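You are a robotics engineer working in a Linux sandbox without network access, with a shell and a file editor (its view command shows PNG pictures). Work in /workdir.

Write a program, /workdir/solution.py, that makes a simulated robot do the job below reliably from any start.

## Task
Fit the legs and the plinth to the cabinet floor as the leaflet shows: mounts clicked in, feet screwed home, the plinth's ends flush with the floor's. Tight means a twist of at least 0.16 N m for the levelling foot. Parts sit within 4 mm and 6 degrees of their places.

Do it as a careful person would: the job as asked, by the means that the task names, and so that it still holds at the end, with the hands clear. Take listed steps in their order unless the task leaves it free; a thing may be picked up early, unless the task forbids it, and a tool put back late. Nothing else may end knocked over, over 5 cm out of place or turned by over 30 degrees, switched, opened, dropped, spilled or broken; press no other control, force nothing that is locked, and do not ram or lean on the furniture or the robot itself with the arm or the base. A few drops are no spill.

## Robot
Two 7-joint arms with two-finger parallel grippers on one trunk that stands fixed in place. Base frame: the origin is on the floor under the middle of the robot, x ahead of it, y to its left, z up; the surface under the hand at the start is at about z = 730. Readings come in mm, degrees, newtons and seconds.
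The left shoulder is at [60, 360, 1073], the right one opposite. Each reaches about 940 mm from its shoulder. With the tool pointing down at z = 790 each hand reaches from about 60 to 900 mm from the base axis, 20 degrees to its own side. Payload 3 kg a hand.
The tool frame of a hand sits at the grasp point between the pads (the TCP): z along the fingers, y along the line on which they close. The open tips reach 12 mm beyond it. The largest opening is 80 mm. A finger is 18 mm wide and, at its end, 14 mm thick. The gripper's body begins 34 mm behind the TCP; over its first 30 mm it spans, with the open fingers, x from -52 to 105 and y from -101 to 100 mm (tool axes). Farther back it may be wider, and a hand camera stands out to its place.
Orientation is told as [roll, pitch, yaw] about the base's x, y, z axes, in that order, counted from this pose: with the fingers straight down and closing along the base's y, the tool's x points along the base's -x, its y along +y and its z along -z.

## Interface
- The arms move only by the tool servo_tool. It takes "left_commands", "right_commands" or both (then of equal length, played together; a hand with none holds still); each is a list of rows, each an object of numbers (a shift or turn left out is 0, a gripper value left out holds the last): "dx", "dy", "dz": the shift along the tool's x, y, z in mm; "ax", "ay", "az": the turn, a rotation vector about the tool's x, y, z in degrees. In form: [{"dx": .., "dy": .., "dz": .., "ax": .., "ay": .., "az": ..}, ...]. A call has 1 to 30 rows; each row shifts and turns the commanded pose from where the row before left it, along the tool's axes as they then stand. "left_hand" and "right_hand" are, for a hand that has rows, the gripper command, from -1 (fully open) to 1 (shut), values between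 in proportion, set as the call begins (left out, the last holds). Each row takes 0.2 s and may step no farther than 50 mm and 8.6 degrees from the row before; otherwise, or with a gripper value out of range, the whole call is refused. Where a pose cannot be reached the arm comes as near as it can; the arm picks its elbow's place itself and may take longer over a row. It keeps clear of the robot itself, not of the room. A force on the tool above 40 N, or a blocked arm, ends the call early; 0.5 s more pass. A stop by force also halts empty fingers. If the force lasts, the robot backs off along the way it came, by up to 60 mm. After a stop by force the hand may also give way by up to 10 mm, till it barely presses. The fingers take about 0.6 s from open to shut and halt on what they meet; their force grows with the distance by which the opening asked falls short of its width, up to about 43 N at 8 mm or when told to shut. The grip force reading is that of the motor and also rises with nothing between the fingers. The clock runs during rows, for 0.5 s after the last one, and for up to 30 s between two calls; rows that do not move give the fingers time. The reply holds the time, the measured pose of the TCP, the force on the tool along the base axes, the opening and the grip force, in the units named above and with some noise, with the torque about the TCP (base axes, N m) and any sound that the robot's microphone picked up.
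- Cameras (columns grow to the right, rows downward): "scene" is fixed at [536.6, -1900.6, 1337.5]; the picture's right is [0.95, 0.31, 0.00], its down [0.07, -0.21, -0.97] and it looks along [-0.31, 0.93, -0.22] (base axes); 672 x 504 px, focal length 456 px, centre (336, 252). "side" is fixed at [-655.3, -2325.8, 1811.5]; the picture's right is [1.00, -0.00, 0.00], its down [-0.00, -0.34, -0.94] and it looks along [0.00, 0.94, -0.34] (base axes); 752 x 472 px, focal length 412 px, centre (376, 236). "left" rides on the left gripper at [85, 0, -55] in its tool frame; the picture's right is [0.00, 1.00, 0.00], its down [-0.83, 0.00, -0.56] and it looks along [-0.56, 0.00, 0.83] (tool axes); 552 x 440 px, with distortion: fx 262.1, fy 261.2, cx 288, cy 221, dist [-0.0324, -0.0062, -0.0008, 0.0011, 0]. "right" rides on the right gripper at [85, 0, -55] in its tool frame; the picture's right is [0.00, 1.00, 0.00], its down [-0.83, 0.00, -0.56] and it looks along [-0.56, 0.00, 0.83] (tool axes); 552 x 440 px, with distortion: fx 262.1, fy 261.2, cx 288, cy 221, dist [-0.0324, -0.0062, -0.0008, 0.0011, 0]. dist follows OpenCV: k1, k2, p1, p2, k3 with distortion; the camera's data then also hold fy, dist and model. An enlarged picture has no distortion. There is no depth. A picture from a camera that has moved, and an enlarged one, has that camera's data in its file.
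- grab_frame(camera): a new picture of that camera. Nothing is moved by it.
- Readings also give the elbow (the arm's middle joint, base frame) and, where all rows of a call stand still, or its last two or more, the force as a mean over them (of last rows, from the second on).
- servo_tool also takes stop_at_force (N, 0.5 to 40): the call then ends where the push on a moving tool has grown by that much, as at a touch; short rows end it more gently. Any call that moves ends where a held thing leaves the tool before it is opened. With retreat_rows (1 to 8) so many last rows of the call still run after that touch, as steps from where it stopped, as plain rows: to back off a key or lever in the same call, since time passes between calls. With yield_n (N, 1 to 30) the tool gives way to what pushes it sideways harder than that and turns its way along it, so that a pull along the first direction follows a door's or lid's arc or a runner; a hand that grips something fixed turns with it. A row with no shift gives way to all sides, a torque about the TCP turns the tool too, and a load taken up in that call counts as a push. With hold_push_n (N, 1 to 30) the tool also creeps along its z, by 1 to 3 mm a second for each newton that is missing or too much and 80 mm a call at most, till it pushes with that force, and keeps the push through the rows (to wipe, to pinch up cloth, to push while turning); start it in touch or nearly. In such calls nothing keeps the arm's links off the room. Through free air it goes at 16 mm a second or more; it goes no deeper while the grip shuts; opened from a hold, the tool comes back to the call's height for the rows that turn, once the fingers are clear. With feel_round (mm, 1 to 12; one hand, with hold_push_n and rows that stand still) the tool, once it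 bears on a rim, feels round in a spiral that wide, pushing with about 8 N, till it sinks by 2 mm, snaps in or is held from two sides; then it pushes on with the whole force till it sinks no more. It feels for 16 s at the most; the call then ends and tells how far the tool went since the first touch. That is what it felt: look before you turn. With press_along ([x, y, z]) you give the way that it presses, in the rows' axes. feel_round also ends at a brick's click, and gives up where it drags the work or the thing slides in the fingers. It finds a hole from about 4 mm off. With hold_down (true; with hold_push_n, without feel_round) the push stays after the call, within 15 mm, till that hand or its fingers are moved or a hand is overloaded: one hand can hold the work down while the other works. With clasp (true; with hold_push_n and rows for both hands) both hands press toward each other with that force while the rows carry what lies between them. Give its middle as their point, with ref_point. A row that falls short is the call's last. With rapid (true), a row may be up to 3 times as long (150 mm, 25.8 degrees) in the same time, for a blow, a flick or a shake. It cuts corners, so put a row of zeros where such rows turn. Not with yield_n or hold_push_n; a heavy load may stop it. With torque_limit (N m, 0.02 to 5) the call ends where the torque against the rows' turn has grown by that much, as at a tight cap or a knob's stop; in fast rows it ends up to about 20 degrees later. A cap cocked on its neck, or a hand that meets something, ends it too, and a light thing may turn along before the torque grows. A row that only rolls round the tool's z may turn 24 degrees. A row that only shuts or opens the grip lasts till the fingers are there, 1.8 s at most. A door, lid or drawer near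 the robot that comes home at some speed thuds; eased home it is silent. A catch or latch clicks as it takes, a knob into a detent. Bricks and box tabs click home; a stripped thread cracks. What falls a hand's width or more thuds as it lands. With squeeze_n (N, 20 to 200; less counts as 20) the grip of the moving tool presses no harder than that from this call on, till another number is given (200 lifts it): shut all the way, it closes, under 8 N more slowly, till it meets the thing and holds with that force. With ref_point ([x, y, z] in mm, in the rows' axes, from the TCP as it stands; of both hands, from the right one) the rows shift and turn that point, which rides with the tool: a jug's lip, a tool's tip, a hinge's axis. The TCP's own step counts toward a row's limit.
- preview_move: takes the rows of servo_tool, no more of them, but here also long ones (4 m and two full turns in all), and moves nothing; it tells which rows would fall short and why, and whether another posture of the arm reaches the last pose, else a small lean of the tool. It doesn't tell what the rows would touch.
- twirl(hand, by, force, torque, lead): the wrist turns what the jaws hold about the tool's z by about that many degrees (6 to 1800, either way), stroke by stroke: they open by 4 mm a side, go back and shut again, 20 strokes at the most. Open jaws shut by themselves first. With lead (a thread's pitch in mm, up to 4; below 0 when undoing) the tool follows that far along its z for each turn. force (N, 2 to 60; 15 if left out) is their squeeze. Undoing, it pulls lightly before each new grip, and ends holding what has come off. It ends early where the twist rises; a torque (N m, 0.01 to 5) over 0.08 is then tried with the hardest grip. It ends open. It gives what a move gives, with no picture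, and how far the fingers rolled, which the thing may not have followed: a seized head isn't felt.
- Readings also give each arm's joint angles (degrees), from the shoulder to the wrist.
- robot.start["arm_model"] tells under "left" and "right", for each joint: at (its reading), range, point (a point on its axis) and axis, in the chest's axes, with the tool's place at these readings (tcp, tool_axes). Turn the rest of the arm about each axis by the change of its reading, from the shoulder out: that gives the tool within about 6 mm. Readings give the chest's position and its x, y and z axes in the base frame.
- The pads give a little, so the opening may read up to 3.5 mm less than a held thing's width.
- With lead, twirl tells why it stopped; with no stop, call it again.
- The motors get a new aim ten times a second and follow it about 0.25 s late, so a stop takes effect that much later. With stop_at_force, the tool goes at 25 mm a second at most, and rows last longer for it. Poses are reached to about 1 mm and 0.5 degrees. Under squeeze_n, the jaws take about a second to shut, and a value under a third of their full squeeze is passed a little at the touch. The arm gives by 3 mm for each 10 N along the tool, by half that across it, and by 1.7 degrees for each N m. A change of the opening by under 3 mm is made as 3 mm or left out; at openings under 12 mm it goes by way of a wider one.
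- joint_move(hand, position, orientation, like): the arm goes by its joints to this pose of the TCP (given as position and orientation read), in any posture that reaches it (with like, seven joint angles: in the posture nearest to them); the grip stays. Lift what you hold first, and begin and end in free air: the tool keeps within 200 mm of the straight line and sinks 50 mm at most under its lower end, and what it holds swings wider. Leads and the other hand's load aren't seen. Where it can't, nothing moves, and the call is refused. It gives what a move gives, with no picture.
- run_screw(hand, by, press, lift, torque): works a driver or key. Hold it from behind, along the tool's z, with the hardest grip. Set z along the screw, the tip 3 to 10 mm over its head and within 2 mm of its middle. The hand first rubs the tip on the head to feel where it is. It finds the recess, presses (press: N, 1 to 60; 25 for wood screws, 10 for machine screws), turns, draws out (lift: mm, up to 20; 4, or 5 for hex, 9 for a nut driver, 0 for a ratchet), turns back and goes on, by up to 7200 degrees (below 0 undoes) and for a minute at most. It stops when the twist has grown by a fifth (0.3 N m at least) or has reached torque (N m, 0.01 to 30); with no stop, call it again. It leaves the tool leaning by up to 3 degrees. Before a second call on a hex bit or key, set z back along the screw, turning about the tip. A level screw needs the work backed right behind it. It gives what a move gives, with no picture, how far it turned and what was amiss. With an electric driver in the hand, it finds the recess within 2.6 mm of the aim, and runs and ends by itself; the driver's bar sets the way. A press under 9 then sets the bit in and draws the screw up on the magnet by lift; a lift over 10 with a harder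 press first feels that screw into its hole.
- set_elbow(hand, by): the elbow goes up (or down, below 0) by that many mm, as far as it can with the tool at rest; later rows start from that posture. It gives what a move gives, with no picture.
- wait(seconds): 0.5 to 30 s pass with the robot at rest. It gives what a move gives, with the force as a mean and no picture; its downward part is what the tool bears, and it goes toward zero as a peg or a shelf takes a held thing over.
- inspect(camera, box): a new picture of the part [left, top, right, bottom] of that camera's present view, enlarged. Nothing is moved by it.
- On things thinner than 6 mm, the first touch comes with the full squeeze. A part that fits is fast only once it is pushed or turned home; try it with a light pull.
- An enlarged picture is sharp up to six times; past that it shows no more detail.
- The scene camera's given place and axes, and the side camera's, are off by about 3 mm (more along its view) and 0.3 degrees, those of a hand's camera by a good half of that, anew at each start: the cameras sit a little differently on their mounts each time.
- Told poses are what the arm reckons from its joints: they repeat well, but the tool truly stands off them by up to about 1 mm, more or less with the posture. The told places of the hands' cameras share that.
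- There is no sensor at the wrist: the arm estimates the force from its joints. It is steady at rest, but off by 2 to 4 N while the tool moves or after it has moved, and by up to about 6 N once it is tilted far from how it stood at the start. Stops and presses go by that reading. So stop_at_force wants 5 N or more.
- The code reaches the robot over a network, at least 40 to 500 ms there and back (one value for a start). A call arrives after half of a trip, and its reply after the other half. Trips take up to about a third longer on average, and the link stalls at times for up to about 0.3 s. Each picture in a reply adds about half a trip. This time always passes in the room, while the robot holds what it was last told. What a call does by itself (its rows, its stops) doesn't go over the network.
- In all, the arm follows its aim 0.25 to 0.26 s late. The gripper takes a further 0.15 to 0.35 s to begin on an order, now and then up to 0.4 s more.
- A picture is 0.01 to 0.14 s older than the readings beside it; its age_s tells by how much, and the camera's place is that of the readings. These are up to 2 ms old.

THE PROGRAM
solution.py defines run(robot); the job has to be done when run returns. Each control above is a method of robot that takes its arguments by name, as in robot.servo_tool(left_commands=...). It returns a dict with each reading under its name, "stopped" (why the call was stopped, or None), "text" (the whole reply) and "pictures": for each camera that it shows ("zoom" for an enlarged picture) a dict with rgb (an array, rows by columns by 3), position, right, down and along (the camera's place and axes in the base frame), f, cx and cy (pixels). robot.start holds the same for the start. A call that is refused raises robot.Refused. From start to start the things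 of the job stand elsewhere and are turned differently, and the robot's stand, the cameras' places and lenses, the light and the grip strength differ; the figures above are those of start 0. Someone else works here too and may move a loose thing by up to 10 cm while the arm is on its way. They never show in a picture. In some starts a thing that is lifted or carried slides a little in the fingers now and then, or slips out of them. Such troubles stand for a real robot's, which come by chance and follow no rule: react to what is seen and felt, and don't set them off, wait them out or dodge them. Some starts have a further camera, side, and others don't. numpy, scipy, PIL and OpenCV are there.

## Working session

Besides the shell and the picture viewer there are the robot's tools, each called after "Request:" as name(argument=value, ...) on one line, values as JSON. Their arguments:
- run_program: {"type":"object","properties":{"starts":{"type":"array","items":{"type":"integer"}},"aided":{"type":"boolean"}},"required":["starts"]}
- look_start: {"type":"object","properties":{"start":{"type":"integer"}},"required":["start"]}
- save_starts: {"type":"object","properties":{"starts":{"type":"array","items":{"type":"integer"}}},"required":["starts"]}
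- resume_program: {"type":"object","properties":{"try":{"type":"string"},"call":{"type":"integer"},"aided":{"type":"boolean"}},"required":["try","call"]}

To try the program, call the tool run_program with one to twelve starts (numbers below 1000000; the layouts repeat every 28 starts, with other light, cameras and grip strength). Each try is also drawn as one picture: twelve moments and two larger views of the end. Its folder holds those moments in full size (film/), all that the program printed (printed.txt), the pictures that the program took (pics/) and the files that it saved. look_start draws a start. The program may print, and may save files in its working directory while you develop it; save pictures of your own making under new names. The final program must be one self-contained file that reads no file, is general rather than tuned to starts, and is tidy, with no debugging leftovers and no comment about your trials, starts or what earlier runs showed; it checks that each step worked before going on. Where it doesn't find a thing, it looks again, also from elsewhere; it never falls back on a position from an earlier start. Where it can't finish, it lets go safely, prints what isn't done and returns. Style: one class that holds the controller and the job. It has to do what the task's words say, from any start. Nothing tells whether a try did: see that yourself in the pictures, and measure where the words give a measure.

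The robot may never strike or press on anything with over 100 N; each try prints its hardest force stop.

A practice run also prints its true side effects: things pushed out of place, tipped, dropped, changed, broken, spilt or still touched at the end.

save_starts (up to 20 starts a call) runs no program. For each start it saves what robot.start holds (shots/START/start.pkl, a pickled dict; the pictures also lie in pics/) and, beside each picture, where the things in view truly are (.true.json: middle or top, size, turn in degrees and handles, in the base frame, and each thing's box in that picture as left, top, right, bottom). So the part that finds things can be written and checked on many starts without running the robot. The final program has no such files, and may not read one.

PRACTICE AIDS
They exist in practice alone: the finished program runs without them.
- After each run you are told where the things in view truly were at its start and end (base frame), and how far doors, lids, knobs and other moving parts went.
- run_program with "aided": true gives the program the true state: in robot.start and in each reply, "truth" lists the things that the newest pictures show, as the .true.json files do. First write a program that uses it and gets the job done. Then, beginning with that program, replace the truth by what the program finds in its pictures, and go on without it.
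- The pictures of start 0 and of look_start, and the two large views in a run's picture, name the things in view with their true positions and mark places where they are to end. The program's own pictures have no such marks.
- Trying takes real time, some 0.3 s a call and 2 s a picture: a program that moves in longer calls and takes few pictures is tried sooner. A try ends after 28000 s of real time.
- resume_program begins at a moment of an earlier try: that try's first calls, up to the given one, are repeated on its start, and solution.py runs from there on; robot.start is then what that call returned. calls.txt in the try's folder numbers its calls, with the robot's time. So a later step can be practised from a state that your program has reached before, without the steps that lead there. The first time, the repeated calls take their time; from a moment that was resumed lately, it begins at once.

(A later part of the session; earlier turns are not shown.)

Request:
resume_program(try="045_start55", call=577, aided=true)

```text
start 55: the program ran to its end; ended at 997 s after 11 calls; force stops 0; side effects: none; picture: runs/046_start55/film.png
truly, at the start (base frame, mm): cabinet leg middle [855.0, 62.0, 769.0], turned 151.0 degrees; cabinet leg middle [938.0, -322.0, 769.0], turned 178.0 degrees; cabinet leg middle [889.0, -75.0, 769.0], turned -125.0 degrees; cabinet leg middle [854.0, -251.0, 769.0], turned -23.0 degrees; plinth clip middle [512.0, 156.0, 747.0], turned -170.0 degrees; plinth clip middle [468.0, 277.0, 747.0], turned 87.0 degrees; plinth board middle [786.0, -45.0, 778.0], turned -92.0 degrees; leg mount middle [441.0, 112.0, 747.0], turned -171.0 degrees; levelling foot middle [427.0, -368.0, 744.0], turned 25.0 degrees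; leg mount middle [630.0, 386.0, 747.0], turned 72.0 degrees; levelling foot middle [575.0, -479.0, 744.0], turned 66.0 degrees; leg mount middle [767.0, 399.0, 747.0], turned -47.0 degrees; levelling foot middle [693.0, -461.0, 744.0], turned -10.0 degrees; leg mount middle [740.0, 164.0, 754.0], turned -93.0 degrees; levelling foot middle [448.0, -213.0, 744.0], turned 13.0 degrees; mount board middle [701.0, 210.0, 739.0], turned -93.0 degrees
truly, at the end (base frame, mm): cabinet leg middle [595.0, 62.0, 798.0], turned 90.0 degrees; cabinet leg middle [690.0, 62.0, 798.0], turned -180.0 degrees; cabinet leg middle [691.0, -162.0, 798.0], turned 2.0 degrees; cabinet leg middle [596.0, -163.0, 798.0], turned 90.0 degrees; plinth clip middle [582.0, 61.0, 776.0], turned -90.0 degrees; plinth clip middle [583.0, -163.0, 776.0], turned -90.0 degrees; plinth board middle [786.0, -45.0, 778.0], turned -92.0 degrees; leg mount middle [691.0, -162.0, 763.0], turned 90.0 degrees; levelling foot middle [427.0, -368.0, 744.0], turned 25.0 degrees; leg mount middle [691.0, 62.0, 763.0], turned 91.0 degrees; levelling foot middle [575.0, -479.0, 744.0], turned 66.0 degrees; leg mount middle [596.0, 62.0, 763.0], turned -90.0 degrees; levelling foot middle [691.0, -162.0, 838.0], turned 43.0 degrees; leg mount middle [596.0, -162.0, 763.0], turned -90.0 degrees; levelling foot middle [448.0, -213.0, 744.0], turned 13.0 degrees; cabinet floor middle [636.0, -50.0, 747.0], turned -90.0 degrees
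start [ 690. -165.  915.] [143, -60, -108, 97, -60, 71, 23] [ 335. -471. 1211.] [-142, 75, 131, 143, -48, 100, -68]
up [ 690. -166.  950.] [142, -57, -106, 97, -58, 73, 22] [ 327. -471. 1225.] [-142, 75, 131, 143, -48, 100, -68]
foot [ 574. -484.  949.] [87, -44, -95, 126, -52, 62, 50] [ 131. -591. 1293.] [-142, 75, 131, 143, -48, 100, -68]
1 [ 598. -390.  949.] [100, -45, -97, 124, -52, 62, 53] [ 180. -572. 1291.] [-142, 75, 131, 144, -48, 100, -68]
2 [ 622. -297.  951.] [115, -46, -100, 119, -52, 64, 54] [ 233. -543. 1281.] [-142, 75, 131, 143, -48, 100, -68]
3 [ 647. -208.  951.] [131, -49, -104, 110, -53, 66, 53] [ 284. -499. 1266.] [-142, 75, 131, 143, -48, 100, -68]
4 [ 670. -117.  951.] [147, -53, -109, 97, -54, 70, 51] [ 329. -441. 1240.] [-142, 75, 131, 143, -48, 100, -68]
5 [695. -25. 949.] [164, -62, -111, 79, -57, 78, 46] [ 362. -365. 1197.] [-142, 75, 131, 144, -48, 100, -68]
the arm fell short
6 [699. -10. 950.] [164, -78, -92, 74, -78, 91, 49] [ 381. -367. 1134.] [-142, 75, 131, 143, -48, 100, -68]
elbow [699. -10. 950.] [164, -78, -92, 74, -78, 91, 49] [ 381. -367. 1134.] [-142, 75, 131, 143, -48, 100, -68]
time: 990.5
left_position: [330.8, 559.9, 1119.5]
left_orientation: [0.0, -0.1, -79.7]
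left_ft_force: [-0.2, -0.2, 2.0]
left_ft_torque: [0.11, 0.26, -0.18]
left_finger_gap: 80.1
left_grasp_force: 0.0

joint [699. -10. 950.] [30, 39, -2, 79, 2, 62, 19] [ 289. -230. 1266.] [-142, 75, 131, 143, -48, 100, -68]
time: 997.0
left_position: [331.1, 559.5, 1119.6]
left_orientation: [0.0, -0.1, -79.7]
left_ft_force: [0.0, 0.6, -0.5]
left_ft_torque: [-0.02, 0.19, -0.15]
left_finger_gap: 80.1
left_grasp_force: 0.1
left_joint angles: [-141.5, 75.0, 130.9, 143.4, -47.7, 99.7, -68.3]
left_elbow: [-129.1, 590.1, 1207
```

```bash
cd /workdir && wc -l dev/p*.py && cat dev/build.sh
```

```text
   311 dev/p1_geom.py
    97 dev/p2_models.py
   292 dev/p3_find.py
   171 dev/p4_plan.py
  1057 dev/p5_ctrl.py
   112 dev/p6_plinth.py
    49 dev/p7_work.py
     4 dev/p9_run.py
  2093 total
#!/bin/sh
# build.sh            : debug build      build.sh final : clean build      build.sh file.py : experiment instead of p9
cd /workdir
if [ "$1" = final ]; then cat dev/p[0-9]_*.py | grep -v '#DBG' > solution.py
elif [ -n "$1" ]; then cat dev/p[0-8]_*.py dev/x_dbg.py "$1" > solution.py
else cat dev/p[0-8]_*.py dev/x_dbg.py dev/p9_run.py > solution.py; fi
python3 -m py_compile solution.py && rm -rf __pycache__
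```

```bash
cd /workdir && sed -n 1,420p dev/p5_ctrl.py
```

```text
# ---------------------------------------------------------------- the job

CRUISE = TABLE + 220
PARKED = {hand: tool_pose([330, 560 * SIDE[hand], 1120], -80 * SIDE[hand]) for hand in HANDS}
SURVEY = [(480, 450, 70, False), (480, 150, 70, False), (725, 150, 100, True), (725, 450, 100, True)]

# How each part is fitted: what it goes on, how high over that its home is and in which yaws, how far above home it
# meets the rim and how far below the rim it counts as in, the push that it needs and how far the tool may slant.
FITS = {
    "mount": Record(on="floor", height=0, yaws=(90, 270), rim=10.6, bite=3.5, push=30, slant=16),
    "clip": Record(on="mount", height=PLATE, yaws=(180,), rim=21, bite=3.5, push=30, slant=16),
    "leg": Record(on="mount", height=PLATE, yaws=range(0, 360, 90), rim=21, bite=5, push=8, slant=16),
    "foot": Record(on="leg", height=LEG_LENGTH, yaws=range(0, 360, 15), rim=13, bite=1.7, push=6, slant=1),
}
# How many degrees each part may be turned in the fingers, about the tool's axes.
PLAY = {"mount": (1.5, 5, 2), "clip": (0.05, 5, 0.05), "leg": (0.5, 5, 6), "foot": (0.5, 5, 0.01)}
FOOT_TWIST, FOOT_PITCH = 0.25, 3
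STIFFNESS = 2.4  # N for each mm that the arm's aim lies under a tool that bears on something
SPREAD = 0.11  # mm that the tool gives away from the shoulder for each N that it presses down with


class Fitter:
    """Drives the two arms and does the job. A step that goes wrong raises RuntimeError and is tried afresh."""

    def __init__(self, robot):
        self.robot = robot
        self.reading = robot.start
        chest = np.array(robot.start["chest position"], float)
        self.shoulder = {hand: chest + robot.start["arm_model"][hand]["point"][0] for hand in HANDS}
        self.wide = {hand: make_view(robot.start["pictures"][hand]) for hand in HANDS}
        self.aim = {hand: self.tool(hand) for hand in HANDS}
        self.hand = "left"
        self.floor = self.plinth = self.stand = self.held = None
        self.fixtures, self.loose, self.doubts, self.setbacks, self.sounds = [], [], [], [], ""
        self.fitted = [{} for _ in SEATS]
        self.sweeps, self.vantage, self.empty, self.upset = 0, None, [], True

    # ------------------------------------------------------------ moving the working hand

    def command(self, name, **arguments):
        """Calls a control, listens and returns why it was stopped. After a pop, any mount may have come loose."""
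        self.reading = getattr(self.robot, name)(**arguments)
        sounds = str(self.reading.get("heard", ""))
        self.sounds += sounds
        for stack in self.fitted:
            if "pop" in sounds and "mount" in stack:
                stack["mount"].fast = False
        dbg_reply(self, name, arguments)  #DBG
        return self.reading["stopped"]

    def tool(self, hand=None):
        hand = hand or self.hand
        angles = Rotation.from_euler("xyz", self.reading[hand + "_orientation"], degrees=True)
        return pose(angles.as_matrix() @ DOWN, self.reading[hand + "_position"])

    def gap(self, hand=None):
        return self.reading[(hand or self.hand) + "_finger_gap"]

    def force(self):
        return np.array(self.reading[self.hand + "_ft_force"])

    def wrist_midway(self, hand, point):
        """The tool's yaw at a point when the wrist is midway between its stops."""
        return heading(point - self.shoulder[hand]) - 45 * SIDE[hand]

    def wrist_yaw(self, hand, tool):
        """The tool's yaw, counted the way round that the wrist can turn, and the angle left to the wrist's stops."""
        midway = self.wrist_midway(hand, tool[:3, 3])
        off = wrapped(yaw_and_tilt(tool)[0] - midway)
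        return midway + off, 164 - abs(off)

    def path(self, goals, step=45.0, turn_step=7.5):
        """The poses on straight lines from the present aim through the goals."""
        poses = [self.aim[self.hand]]
        for goal in goals:
            start = poses[-1]
            (yaw0, _), (yaw1, _) = self.wrist_yaw(self.hand, start), self.wrist_yaw(self.hand, goal)
            tilt0, tilt1 = yaw_and_tilt(start)[1], yaw_and_tilt(goal)[1]
            swing = wrapped(yaw1 - yaw0) if abs(wrapped(yaw1 - yaw0)) < 8 else yaw1 - yaw0
            count = int(max(distance(start, goal) / step, np.hypot(swing, np.linalg.norm(tilt1 - tilt0)) / turn_step)) + 1
            poses += [tool_pose(start[:3, 3] + share * (goal - start)[:3, 3], yaw0 + share * swing,
                                tilt0 + share * (tilt1 - tilt0)) for share in np.arange(1, count + 1) / count]
        return poses

    def rows(self, poses):
        """The steps from pose to pose. They are taken to a tenth only, so each makes up for the rounding of the last."""
        rows, at = [], poses[0]
        for goal in poses[1:]:
            step = inverse(at) @ goal
            values = np.round(np.r_[step[:3, 3], turn_between(np.eye(4), step)], 1)
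            rows.append(dict(zip(ROW_KEYS, values.tolist())))
            at = at @ pose(turn(values[3:], 1), values[:3])
        return {self.hand + "_commands": rows}

    def servo(self, poses, opening=None, touching=False, **options):
        """Plays the poses and keeps track of the arm's aim, which rows count from; it is never told."""
        if opening is not None:
            options[self.hand + "_hand"] = float(np.clip(1 - opening / 40, -1, 1))
        stopped = self.command("servo_tool", **self.rows(poses), **options)
        tool = self.tool()
        aim = min(poses, key=lambda each: distance(each, tool)) if stopped else poses[-1]
        miss, twist = (tool - aim)[:3, 3], turn_between(aim, tool)
        if stopped or "hold_push_n" in options:
            sunk = self.force()[2] / STIFFNESS if self.force()[2] > 5 else 0
            aim = shifted(aim, miss * (np.abs(miss) > [4, 4, 0]) - sunk * Z)
        elif not touching:
            rotation = turn(twist, 1 if np.linalg.norm(twist) > 0.9 else 0.2) @ aim[:3, :3]
            aim = pose(rotation, aim[:3, 3] + miss * np.where(np.abs(miss) > 1.2, 1, 0.25))
        self.aim[self.hand] = aim
        return stopped

    def move(self, *goals, step=45.0, opening=None):
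        """Goes through the poses in straight lines, and once more to the last if it has missed that."""
        for route in (goals, goals[-1:]):
            poses = self.path(route, step)
            for first in range(0, len(poses) - 1, 30):
                stopped = self.servo(poses[first:first + 31], opening)
                if stopped or np.linalg.norm(self.force()) > 20:
                    self.setbacks.append(goals[-1])
                    raise RuntimeError(f"the hand met something: {stopped}")
            if distance(self.tool(), goals[-1]) < 2.5 and angle(self.tool(), goals[-1]) < 2:
                return
        if distance(self.tool(), goals[-1]) > 8 or angle(self.tool(), goals[-1]) > 5:
            self.setbacks.append(goals[-1])
            raise RuntimeError("the arm fell short")

    def rise(self, by, **options):
        self.move(shifted(self.aim[self.hand], by * Z), **options)

    def lower(self, goal, step=2.0):
        """Goes down till it touches; returns how far above the goal that is."""
        step = max(step, distance(self.aim[self.hand], goal) / 29)
        self.servo(self.path([goal], step), touching=True, stop_at_force=8)
        return self.tool()[2, 3] - goal[2, 3]

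    def bear_down(self, force):
        """Loads the tool. The joints give outward under a load, so the aim goes inward as it sinks."""
        touch = self.aim[self.hand]
        inward = unit((self.shoulder[self.hand] - touch[:3, 3]) * [1, 1, 0])
        loaded = shifted(touch, min(force, 22) * (SPREAD * inward - Z / STIFFNESS))
        self.servo(self.path([loaded, loaded], 1.2), touching=True)

    def press(self, force, rows=8, beyond=0.0):
        """Pushes straight down with a force; aiming some mm beyond that gives more than can be asked for."""
        aim = self.aim[self.hand]
        self.servo([aim] * (rows + 1), hold_push_n=force, press_along=(-aim[2, :3]).tolist())
        if beyond:
            self.servo(self.path([shifted(self.aim[self.hand], -beyond * Z)] * 4, 1), touching=True)

    def ease(self):
        """Takes the load off the tool."""
        self.servo(self.path([pose(self.aim[self.hand][:3, :3], self.tool()[:3, 3])], 5), touching=True)

    def set_fingers(self, opening):
        self.servo([self.aim[self.hand]] * 7, opening, touching=True)

    def hover(self, goal, within):
        """Comes straight down to a pose. A sideways step ends up to half a mm off, so it tries till one ends right."""
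        for attempt in range(30):
            self.move(shifted(goal, turn(Z, 137 * attempt) @ [2.5, 0, 4]), shifted(goal, 4 * Z), goal, step=3)
            if apart(goal[:3, 3], self.tool()[:3, 3]) < within + 0.005 * attempt:
                break
        dbg(f"  hover {attempt} miss {np.round((goal - self.tool())[:3, 3], 2)} {np.round(turn_between(self.tool(), goal), 2)}")  #DBG

    def load(self):
        """What the working hand holds."""
        return self.held if self.held and self.held.hand == self.hand else None

    def route(self, goal):
        """The corners of a free way up, over everything and on to above a pose, or None. A load is kept low."""
        hand, start, held = self.hand, self.aim[self.hand], self.load()
        if distance(start, goal) < 25 and angle(start, goal) < 20:
            return []
        room, gap = self.floor and self.room(), held.width + 10 if held else 80
        low = [(height, None) for height in np.arange(TABLE + 60, CRUISE, 20) if held]
        for height, depth in low + list(product((CRUISE, CRUISE + 110), (None, 470))):
            route = [shifted(end, max(height - end[2, 3], 0) * Z) for end in (start, goal)]
            if depth:
                route[1:1] = [tool_pose([depth, *end[1:3, 3]], yaw_and_tilt(end)[0]) for end in route]
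            poses = self.path(route, 20)[len(self.path(route[:1], 20)) - (height < CRUISE):]
            poses = [shifted(tool, -18 * Z * (height < CRUISE)) for tool in poses]
            if room and any(self.crowding(room, hand, tool, gap, held) > MARGINS[8] for tool in poses):
                continue
            text = self.robot.preview_move(**self.rows(self.path(route + [goal], 150, 25)[:31]))["text"]
            if "short" not in text:
                if held: dbg(f"  carry {held.kind} z {route[0][2, 3]:.0f} {route[-1][2, 3]:.0f} over {apart(start[:3, 3], goal[:3, 3]):.0f}")  #DBG
                return route
            dbg(f"  route {ps(goal)} {text[:300]}")  #DBG
        self.setbacks.append(goal)
        return None

    def go_over(self, goal, opening=None):
        """Takes the hand over everything and slowly down to a pose. False if there is no way."""
        route = self.route(goal)
        if route:
            self.move(*route, step=30 if self.load() else 45, opening=opening)
        if route is not None and not (route and distance(route[-1], goal) < 0.1):
            self.move(goal, step=14, opening=opening)
        return route is not None

    def work_with(self, hand):
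        """Parks the other hand and makes this one the working one. False if the other can't get out of the way."""
        self.hand = OTHER[hand]
        parked = distance(self.aim[self.hand], PARKED[self.hand]) < 30 or self.go_over(PARKED[self.hand], 80)
        self.hand = hand if parked else self.hand
        return parked

    def travel(self, hand, goal, opening=None):
        if not (self.work_with(hand) and self.go_over(goal, opening)):
            raise RuntimeError("no free way for the hand")

    # ------------------------------------------------------------ looking

    def look(self, target=None, span=None, hand=None):
        """A picture by a hand's camera: the whole, or enlarged to that span round a target."""
        hand = hand or self.hand
        if target is None:
            view = make_view(self.robot.grab_frame(camera=hand)["pictures"][hand])
        else:
            wide = self.wide[hand]
            wide.pose = self.tool(hand) @ CAMERA
            depth = max(apply(inverse(wide.pose), target)[2], 40)
            size = np.clip(span * wide.lens[1, 1] / depth / wide.size[1], 1 / 6, 1) * wide.size
            corner = np.clip(project(wide, target)[0] - size / 2, 0, wide.size - size)
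            box = [int(round(value)) for value in (*corner, *(corner + size))]
            view = make_view(self.robot.inspect(camera=hand, box=box)["pictures"]["zoom"])
        view.blockers = [(box_body(np.vstack([finger_boxes(self.gap(each)), PALM_BOXES[:1]])), self.tool(each))
                         for each in sorted({hand, self.hand})]
        return view

    def sweep(self, vantage=None):
        """Pictures of the whole table by both hands, from a given vantage or from a new one."""
        if vantage is None:
            vantage, self.sweeps = self.sweeps, self.sweeps + 1
        shift = (turn(Z, 137 * vantage) @ X * [35, 55, 0] - 12 * X) * (vantage > 0)
        views = []
        for hand in sorted(HANDS, key=lambda hand: hand != self.hand):
            for x, y, slope, facing_back in SURVEY:
                self.travel(hand, viewpoint([x, y * SIDE[hand], TABLE] + shift, 450, slope, 0, facing_back), 80)
                views.append(self.look())
        return views

    def survey(self):
        """Finds all things on the table. Parts that have strayed show against the pictures of the first survey."""
        views = self.sweep(self.vantage)
        if not self.floor:
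            self.find_fixtures(views)
            self.vantage = self.sweeps - 1
        before, self.loose = self.loose, []
        if self.empty:
            self.mark_news(views)
            self.loose = [thing for thing in before if thing.studied and shows_as_new(views, thing)]
        unsure = self.find_loose(views, before)
        while self.empty and self.missing() and self.find_stray(views):
            pass
        self.confirm(unsure)
        if self.missing():
            self.confirm(self.find_loose(self.sweep(), before))
        self.empty = self.empty or [emptied(view, self.loose) for view in views]
        dbg_things(self)  #DBG
        for thing in self.loose[:]:
            self.adopt(thing)

    def missing(self):
        """How many parts of each kind aren't accounted for."""
        kinds = [thing.kind for thing in self.loose + self.assembly()]
        return {kind: count - kinds.count(kind) for kind, count in NEEDED.items() if count > kinds.count(kind)}

    def find_loose(self, views, before):
        """Notes the missing parts that plainly lie on the table, a board or the floor, and returns the unsure finds."""
        bare = zone(middle(self.floor), -75, 75, -135, 135)
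        for thing in self.assembly():
            bare &= ~footprint(corners(thing), 8)
        grounds = [(self.workplace() & ~footprint(corners(self.floor), 18), TABLE + 1, None), (bare, FLOOR_TOP, None)]
        for board in self.fixtures[1:]:
            under = footprint(corners(board))
            grounds += [(under, TABLE + 7, 1), (under, corners(board)[:, 2].max(), None)]
        covers, unsure = placed([self.plinth, self.fixtures[0]] + self.assembly() + self.loose), []
        for thing in find_parts(views, self.missing(), grounds, covers, self.doubts):
            same = [old for old in before if old.kind == thing.kind and abs(lean(old.pose) - lean(thing.pose)) < 15
                    and apart(middle(old), middle(thing)) < 6]
            plain = same or thing.score > (0.22 if self.empty else 0.17) and lean(thing.pose) < 45
            if not plain or any(apart(spot, middle(thing)) < 25 for _, spot in self.doubts):
                unsure.append(thing)
            elif self.lacks(thing):
                self.loose.append((same + [thing])[0])
        return unsure

    def lacks(self, thing, clear=17):
        """Whether a part of this kind is missing and no known part is nearer to this one than that."""
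        return thing.kind in self.missing() and all(
            np.linalg.norm(middle(thing) - middle(other)) > clear for other in self.loose + self.assembly())

    def confirm(self, things):
        """Studies the likeliest of these finds for as long as parts are missing."""
        things = (thing for thing in things if self.lacks(thing, 30))
        for thing in islice(things, sum(self.missing().values()) + 2):
            if self.study(thing) and self.lacks(thing):
                self.loose.append(thing)

    def mark_news(self, views):
        """Marks what the views show as new, apart from the parts that are accounted for."""
        for view in views:
            news = novelty(view, min(self.empty, key=lambda empty: distance(empty.pose, view.pose)))
            screened = silhouette(view, placed([self.plinth, self.fixtures[0]]), 2)
            view.news = np.where(screened, news.clip(0), news) * clear_pixels(view, placed(self.loose + self.assembly()))

    def find_stray(self, views):
        """Looks for one missing part, however it lies, where the pictures show something new. True if it is found."""
        self.mark_news(views)
        things = [stray(views, kind, spot) for spot in new_spots(views, self.workplace(460)) for kind in self.missing()]
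        dbg(f"strays {[(t.kind, round(t.score), np.round(middle(t)).tolist(), round(lean(t.pose))) for t in things]}")  #DBG
        dbg_stray(self, views, things)  #DBG
        for thing in sorted(things, key=lambda thing: -thing.score)[:3]:
            if thing.score > 150 and self.study(thing) and self.lacks(thing):
                self.loose.append(thing)
                return True
        return False

    def study(self, thing):
        """Fits a part's pose, whatever it is, in close pictures from two sides, or four. False if they don't show it."""
        spot, room, options, best = middle(thing), self.room(extra=[thing]), [], (None, 0)
        points = spot + 14 * np.array(list(product((-1, 1), repeat=3)))
        blockers = placed(other for other in [self.plinth, self.fixtures[0]] + self.loose + self.assembly() if other is not thing)
        ground = height_maps(middle(self.floor), self.holders() + placed([self.floor, self.plinth]))[0]
        for hand, slope, bearing in product(HANDS, (45, 60, 75, 90), range(0, 360, 30)):
            tool = viewpoint(spot, 270, slope, bearing + 11 * len(self.doubts))
            if self.strain(hand, tool) < np.inf and self.crowding(room, hand, tool, 80) == 0:
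                covered = blocked(Record(pose=tool @ CAMERA, blockers=blockers), points).mean()
                options.append(Record(hand=hand, tool=tool, ray=(tool @ CAMERA)[:3, 2], cost=10 * covered))
        for _ in range(2):
            views = list(islice(self.close_views(options, spot, blockers + placed([self.floor])), 2))
            if len(views) == 2:
                best = max(best, free_fit(views, thing.kind, spot, ground), key=lambda fit: fit[1])
                for view in views: dbg_fit(view, "study", thing.kind, best[0] if best[1] else thing.pose, best[1], thing.pose)  #DBG
            if not 0.4 < best[1] < 0.7:
                break
            spot = apply(best[0], SHAPES[thing.kind].middle) if best[1] > 0.52 else spot
        if best[1] < (0.58 if thing.kind == "foot" else 0.52):
            self.doubts.append((thing.kind, middle(thing)))
            return False
        thing.pose, thing.studied, thing.pegs_known = uprighted(thing.kind, best[0]), True, False
        return True

    def close_views(self, options, spot, blockers):
        """Pictures of a spot from the cheapest of these viewpoints, each from another side."""
        for _ in range(4 * bool(options)):
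            best = min(options, key=lambda option: option.cost + self.strain(option.hand, option.tool)
                       + 2 * (option.hand != self.hand) + 0.005 * angle(option.tool, self.tool()))
            if self.work_with(best.hand) and self.go_over(best.tool, 80):
                for option in options:
                    option.cost += 20 * max(option.ray @ best.ray - 0.75, 0)
                view = self.look(spot, 130)
                view.blockers += blockers
                yield view

    def adopt(self, thing):
        """Takes a clip or foot that has fallen onto its seat for fitted. It may have caught there and mustn't be pulled."""
        for seat in {"clip": FRONT, "foot": range(len(SEATS))}.get(thing.kind, ()):
            stack, home = self.fitted[seat], self.homes(thing.kind, seat)[0]
            on_seat = apart(home[:3, 3], thing.pose[:3, 3]) < 7 and abs(home[2, 3] + 12 - thing.pose[2, 3]) < 18
            right_way = lean(thing.pose) < 12 and (thing.kind == "foot" or angle(home, thing.pose) < 20)
            plan = on_seat and right_way and list(stack)[-1:] == [FITS[thing.kind].on] and self.plan(thing, [], 16)
            if plan:
                thing.grip, thing.hand, thing.width = inverse(plan.tool) @ thing.pose, plan.hand, plan.width
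                thing.pose, thing.stack, stack[thing.kind] = home, stack, thing
                thing.fast, thing.seen, thing.tries = thing.kind == "clip", False, 0
                self.loose = [other for other in self.loose if other is not thing]

    def workplace(self, front=380):
        """The cells of the table round the floor; its edge lies a little farther to the front."""
        return zone(middle(self.floor), -front, 385, -560, 560) & ~footprint(corners(self.fixtures[0]), 10)

    def find_fixtures(self, views):
        """Finds the floor, the leaflet, the plinth and the boards that hold parts."""
        layer = edge_layers(views, [])
        floor = find_fixture(layer, views, "floor", zone((0, 0), 350, 900, -450, 450), FLOOR_TOP - 8)
        leaflet = floor and find_fixture(layer, views, "leaflet", zone(middle(floor), 150, 400, -600, 600), TABLE + 2)
        area = floor and zone(middle(floor), -300, 300, -300, 300) & ~footprint(corners(floor), 20)
        stand = leaflet and find_fixture(layer, views, "stand", area, TABLE)
        if not stand:
            raise RuntimeError("the floor, the leaflet or the plinth wasn't seen")
        area = zone(middle(floor), -380, 385, -560, 560) & ~footprint(corners(leaflet), 10) & ~footprint(corners(floor), 30)
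        boards = [find_fixture(layer, views, kind, area, TABLE) for kind in ("mount board", "leg board")]
        self.floor, self.stand = floor, stand.pose
        self.plinth = Record(kind="plinth", pose=stand.pose, in_clips=False, seen=False)
        self.fixtures = [leaflet] + [board for board in boards if board]
        for thing, height in zip([floor, *self.fixtures[1:]], (FLOOR_TOP, TABLE, TABLE)):
            thing.pose[2, 3] = height

    def examine(self, thing):
        """Fits a loose part's pose in an enlarged picture, trying all the ways that it may lie."""
        kind, view, upright = thing.kind, self.look(middle(thing), 115), lean(thing.pose) < 5
        view.blockers += placed([other for other in self.standing() if other is not thing and other.kind != "leaflet"])
        spins = range(-45, 45, 15) if kind == "leg" else (0,)
        starts = [turned(thing.pose @ pose(turn(Z, spin)), turn(Z, yaw), SHAPES[kind].middle)
                  for spin in spins for yaw in (0, 5, -5, 10, -10)]
        at, score = best_fit([view], kind, starts, [0.5, 0.5, 10, 4, 4, 1.5] if upright else [8, 8, 10, 4, 4, 2])
        dbg_fit(view, "examine", kind, at, score, thing.pose)  #DBG
        if score < SURE[kind]:
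            level = corners(thing)[:, 2].min()
            starts = [resting(kind, turn(Z, yaw) @ rotation, middle(thing), level)
                      for rotation, period, step, _ in RESTS[kind] for yaw in np.arange(0, period, step)]
            other = best_fit([view], kind, starts, [6, 6, 12, 7, 7, 1.5], tries=24)
            dbg_fit(view, "examine-all", kind, *other, thing.pose)  #DBG
            if other[1] > score + 0.08:
                (at, score), thing.pegs_known = other, False
        if score < SEEN[kind]:
            self.doubts.append((kind, middle(thing)))
            self.setbacks.append(self.tool())
            self.loose = [other for other in self.loose if other is not thing]
            raise RuntimeError(f"a {kind} isn't where it was")
        thing.pose = uprighted(kind, at)
        self.settle(thing, view)

    def settle(self, thing, view):
        """Takes the camera's error of depth out of a part's pose: it rests on the table or a board, or in a hole."""
        ground = height_maps(middle(self.floor), placed([self.floor] + self.fixtures[1:]))[0][cells(middle(thing))][0]
```

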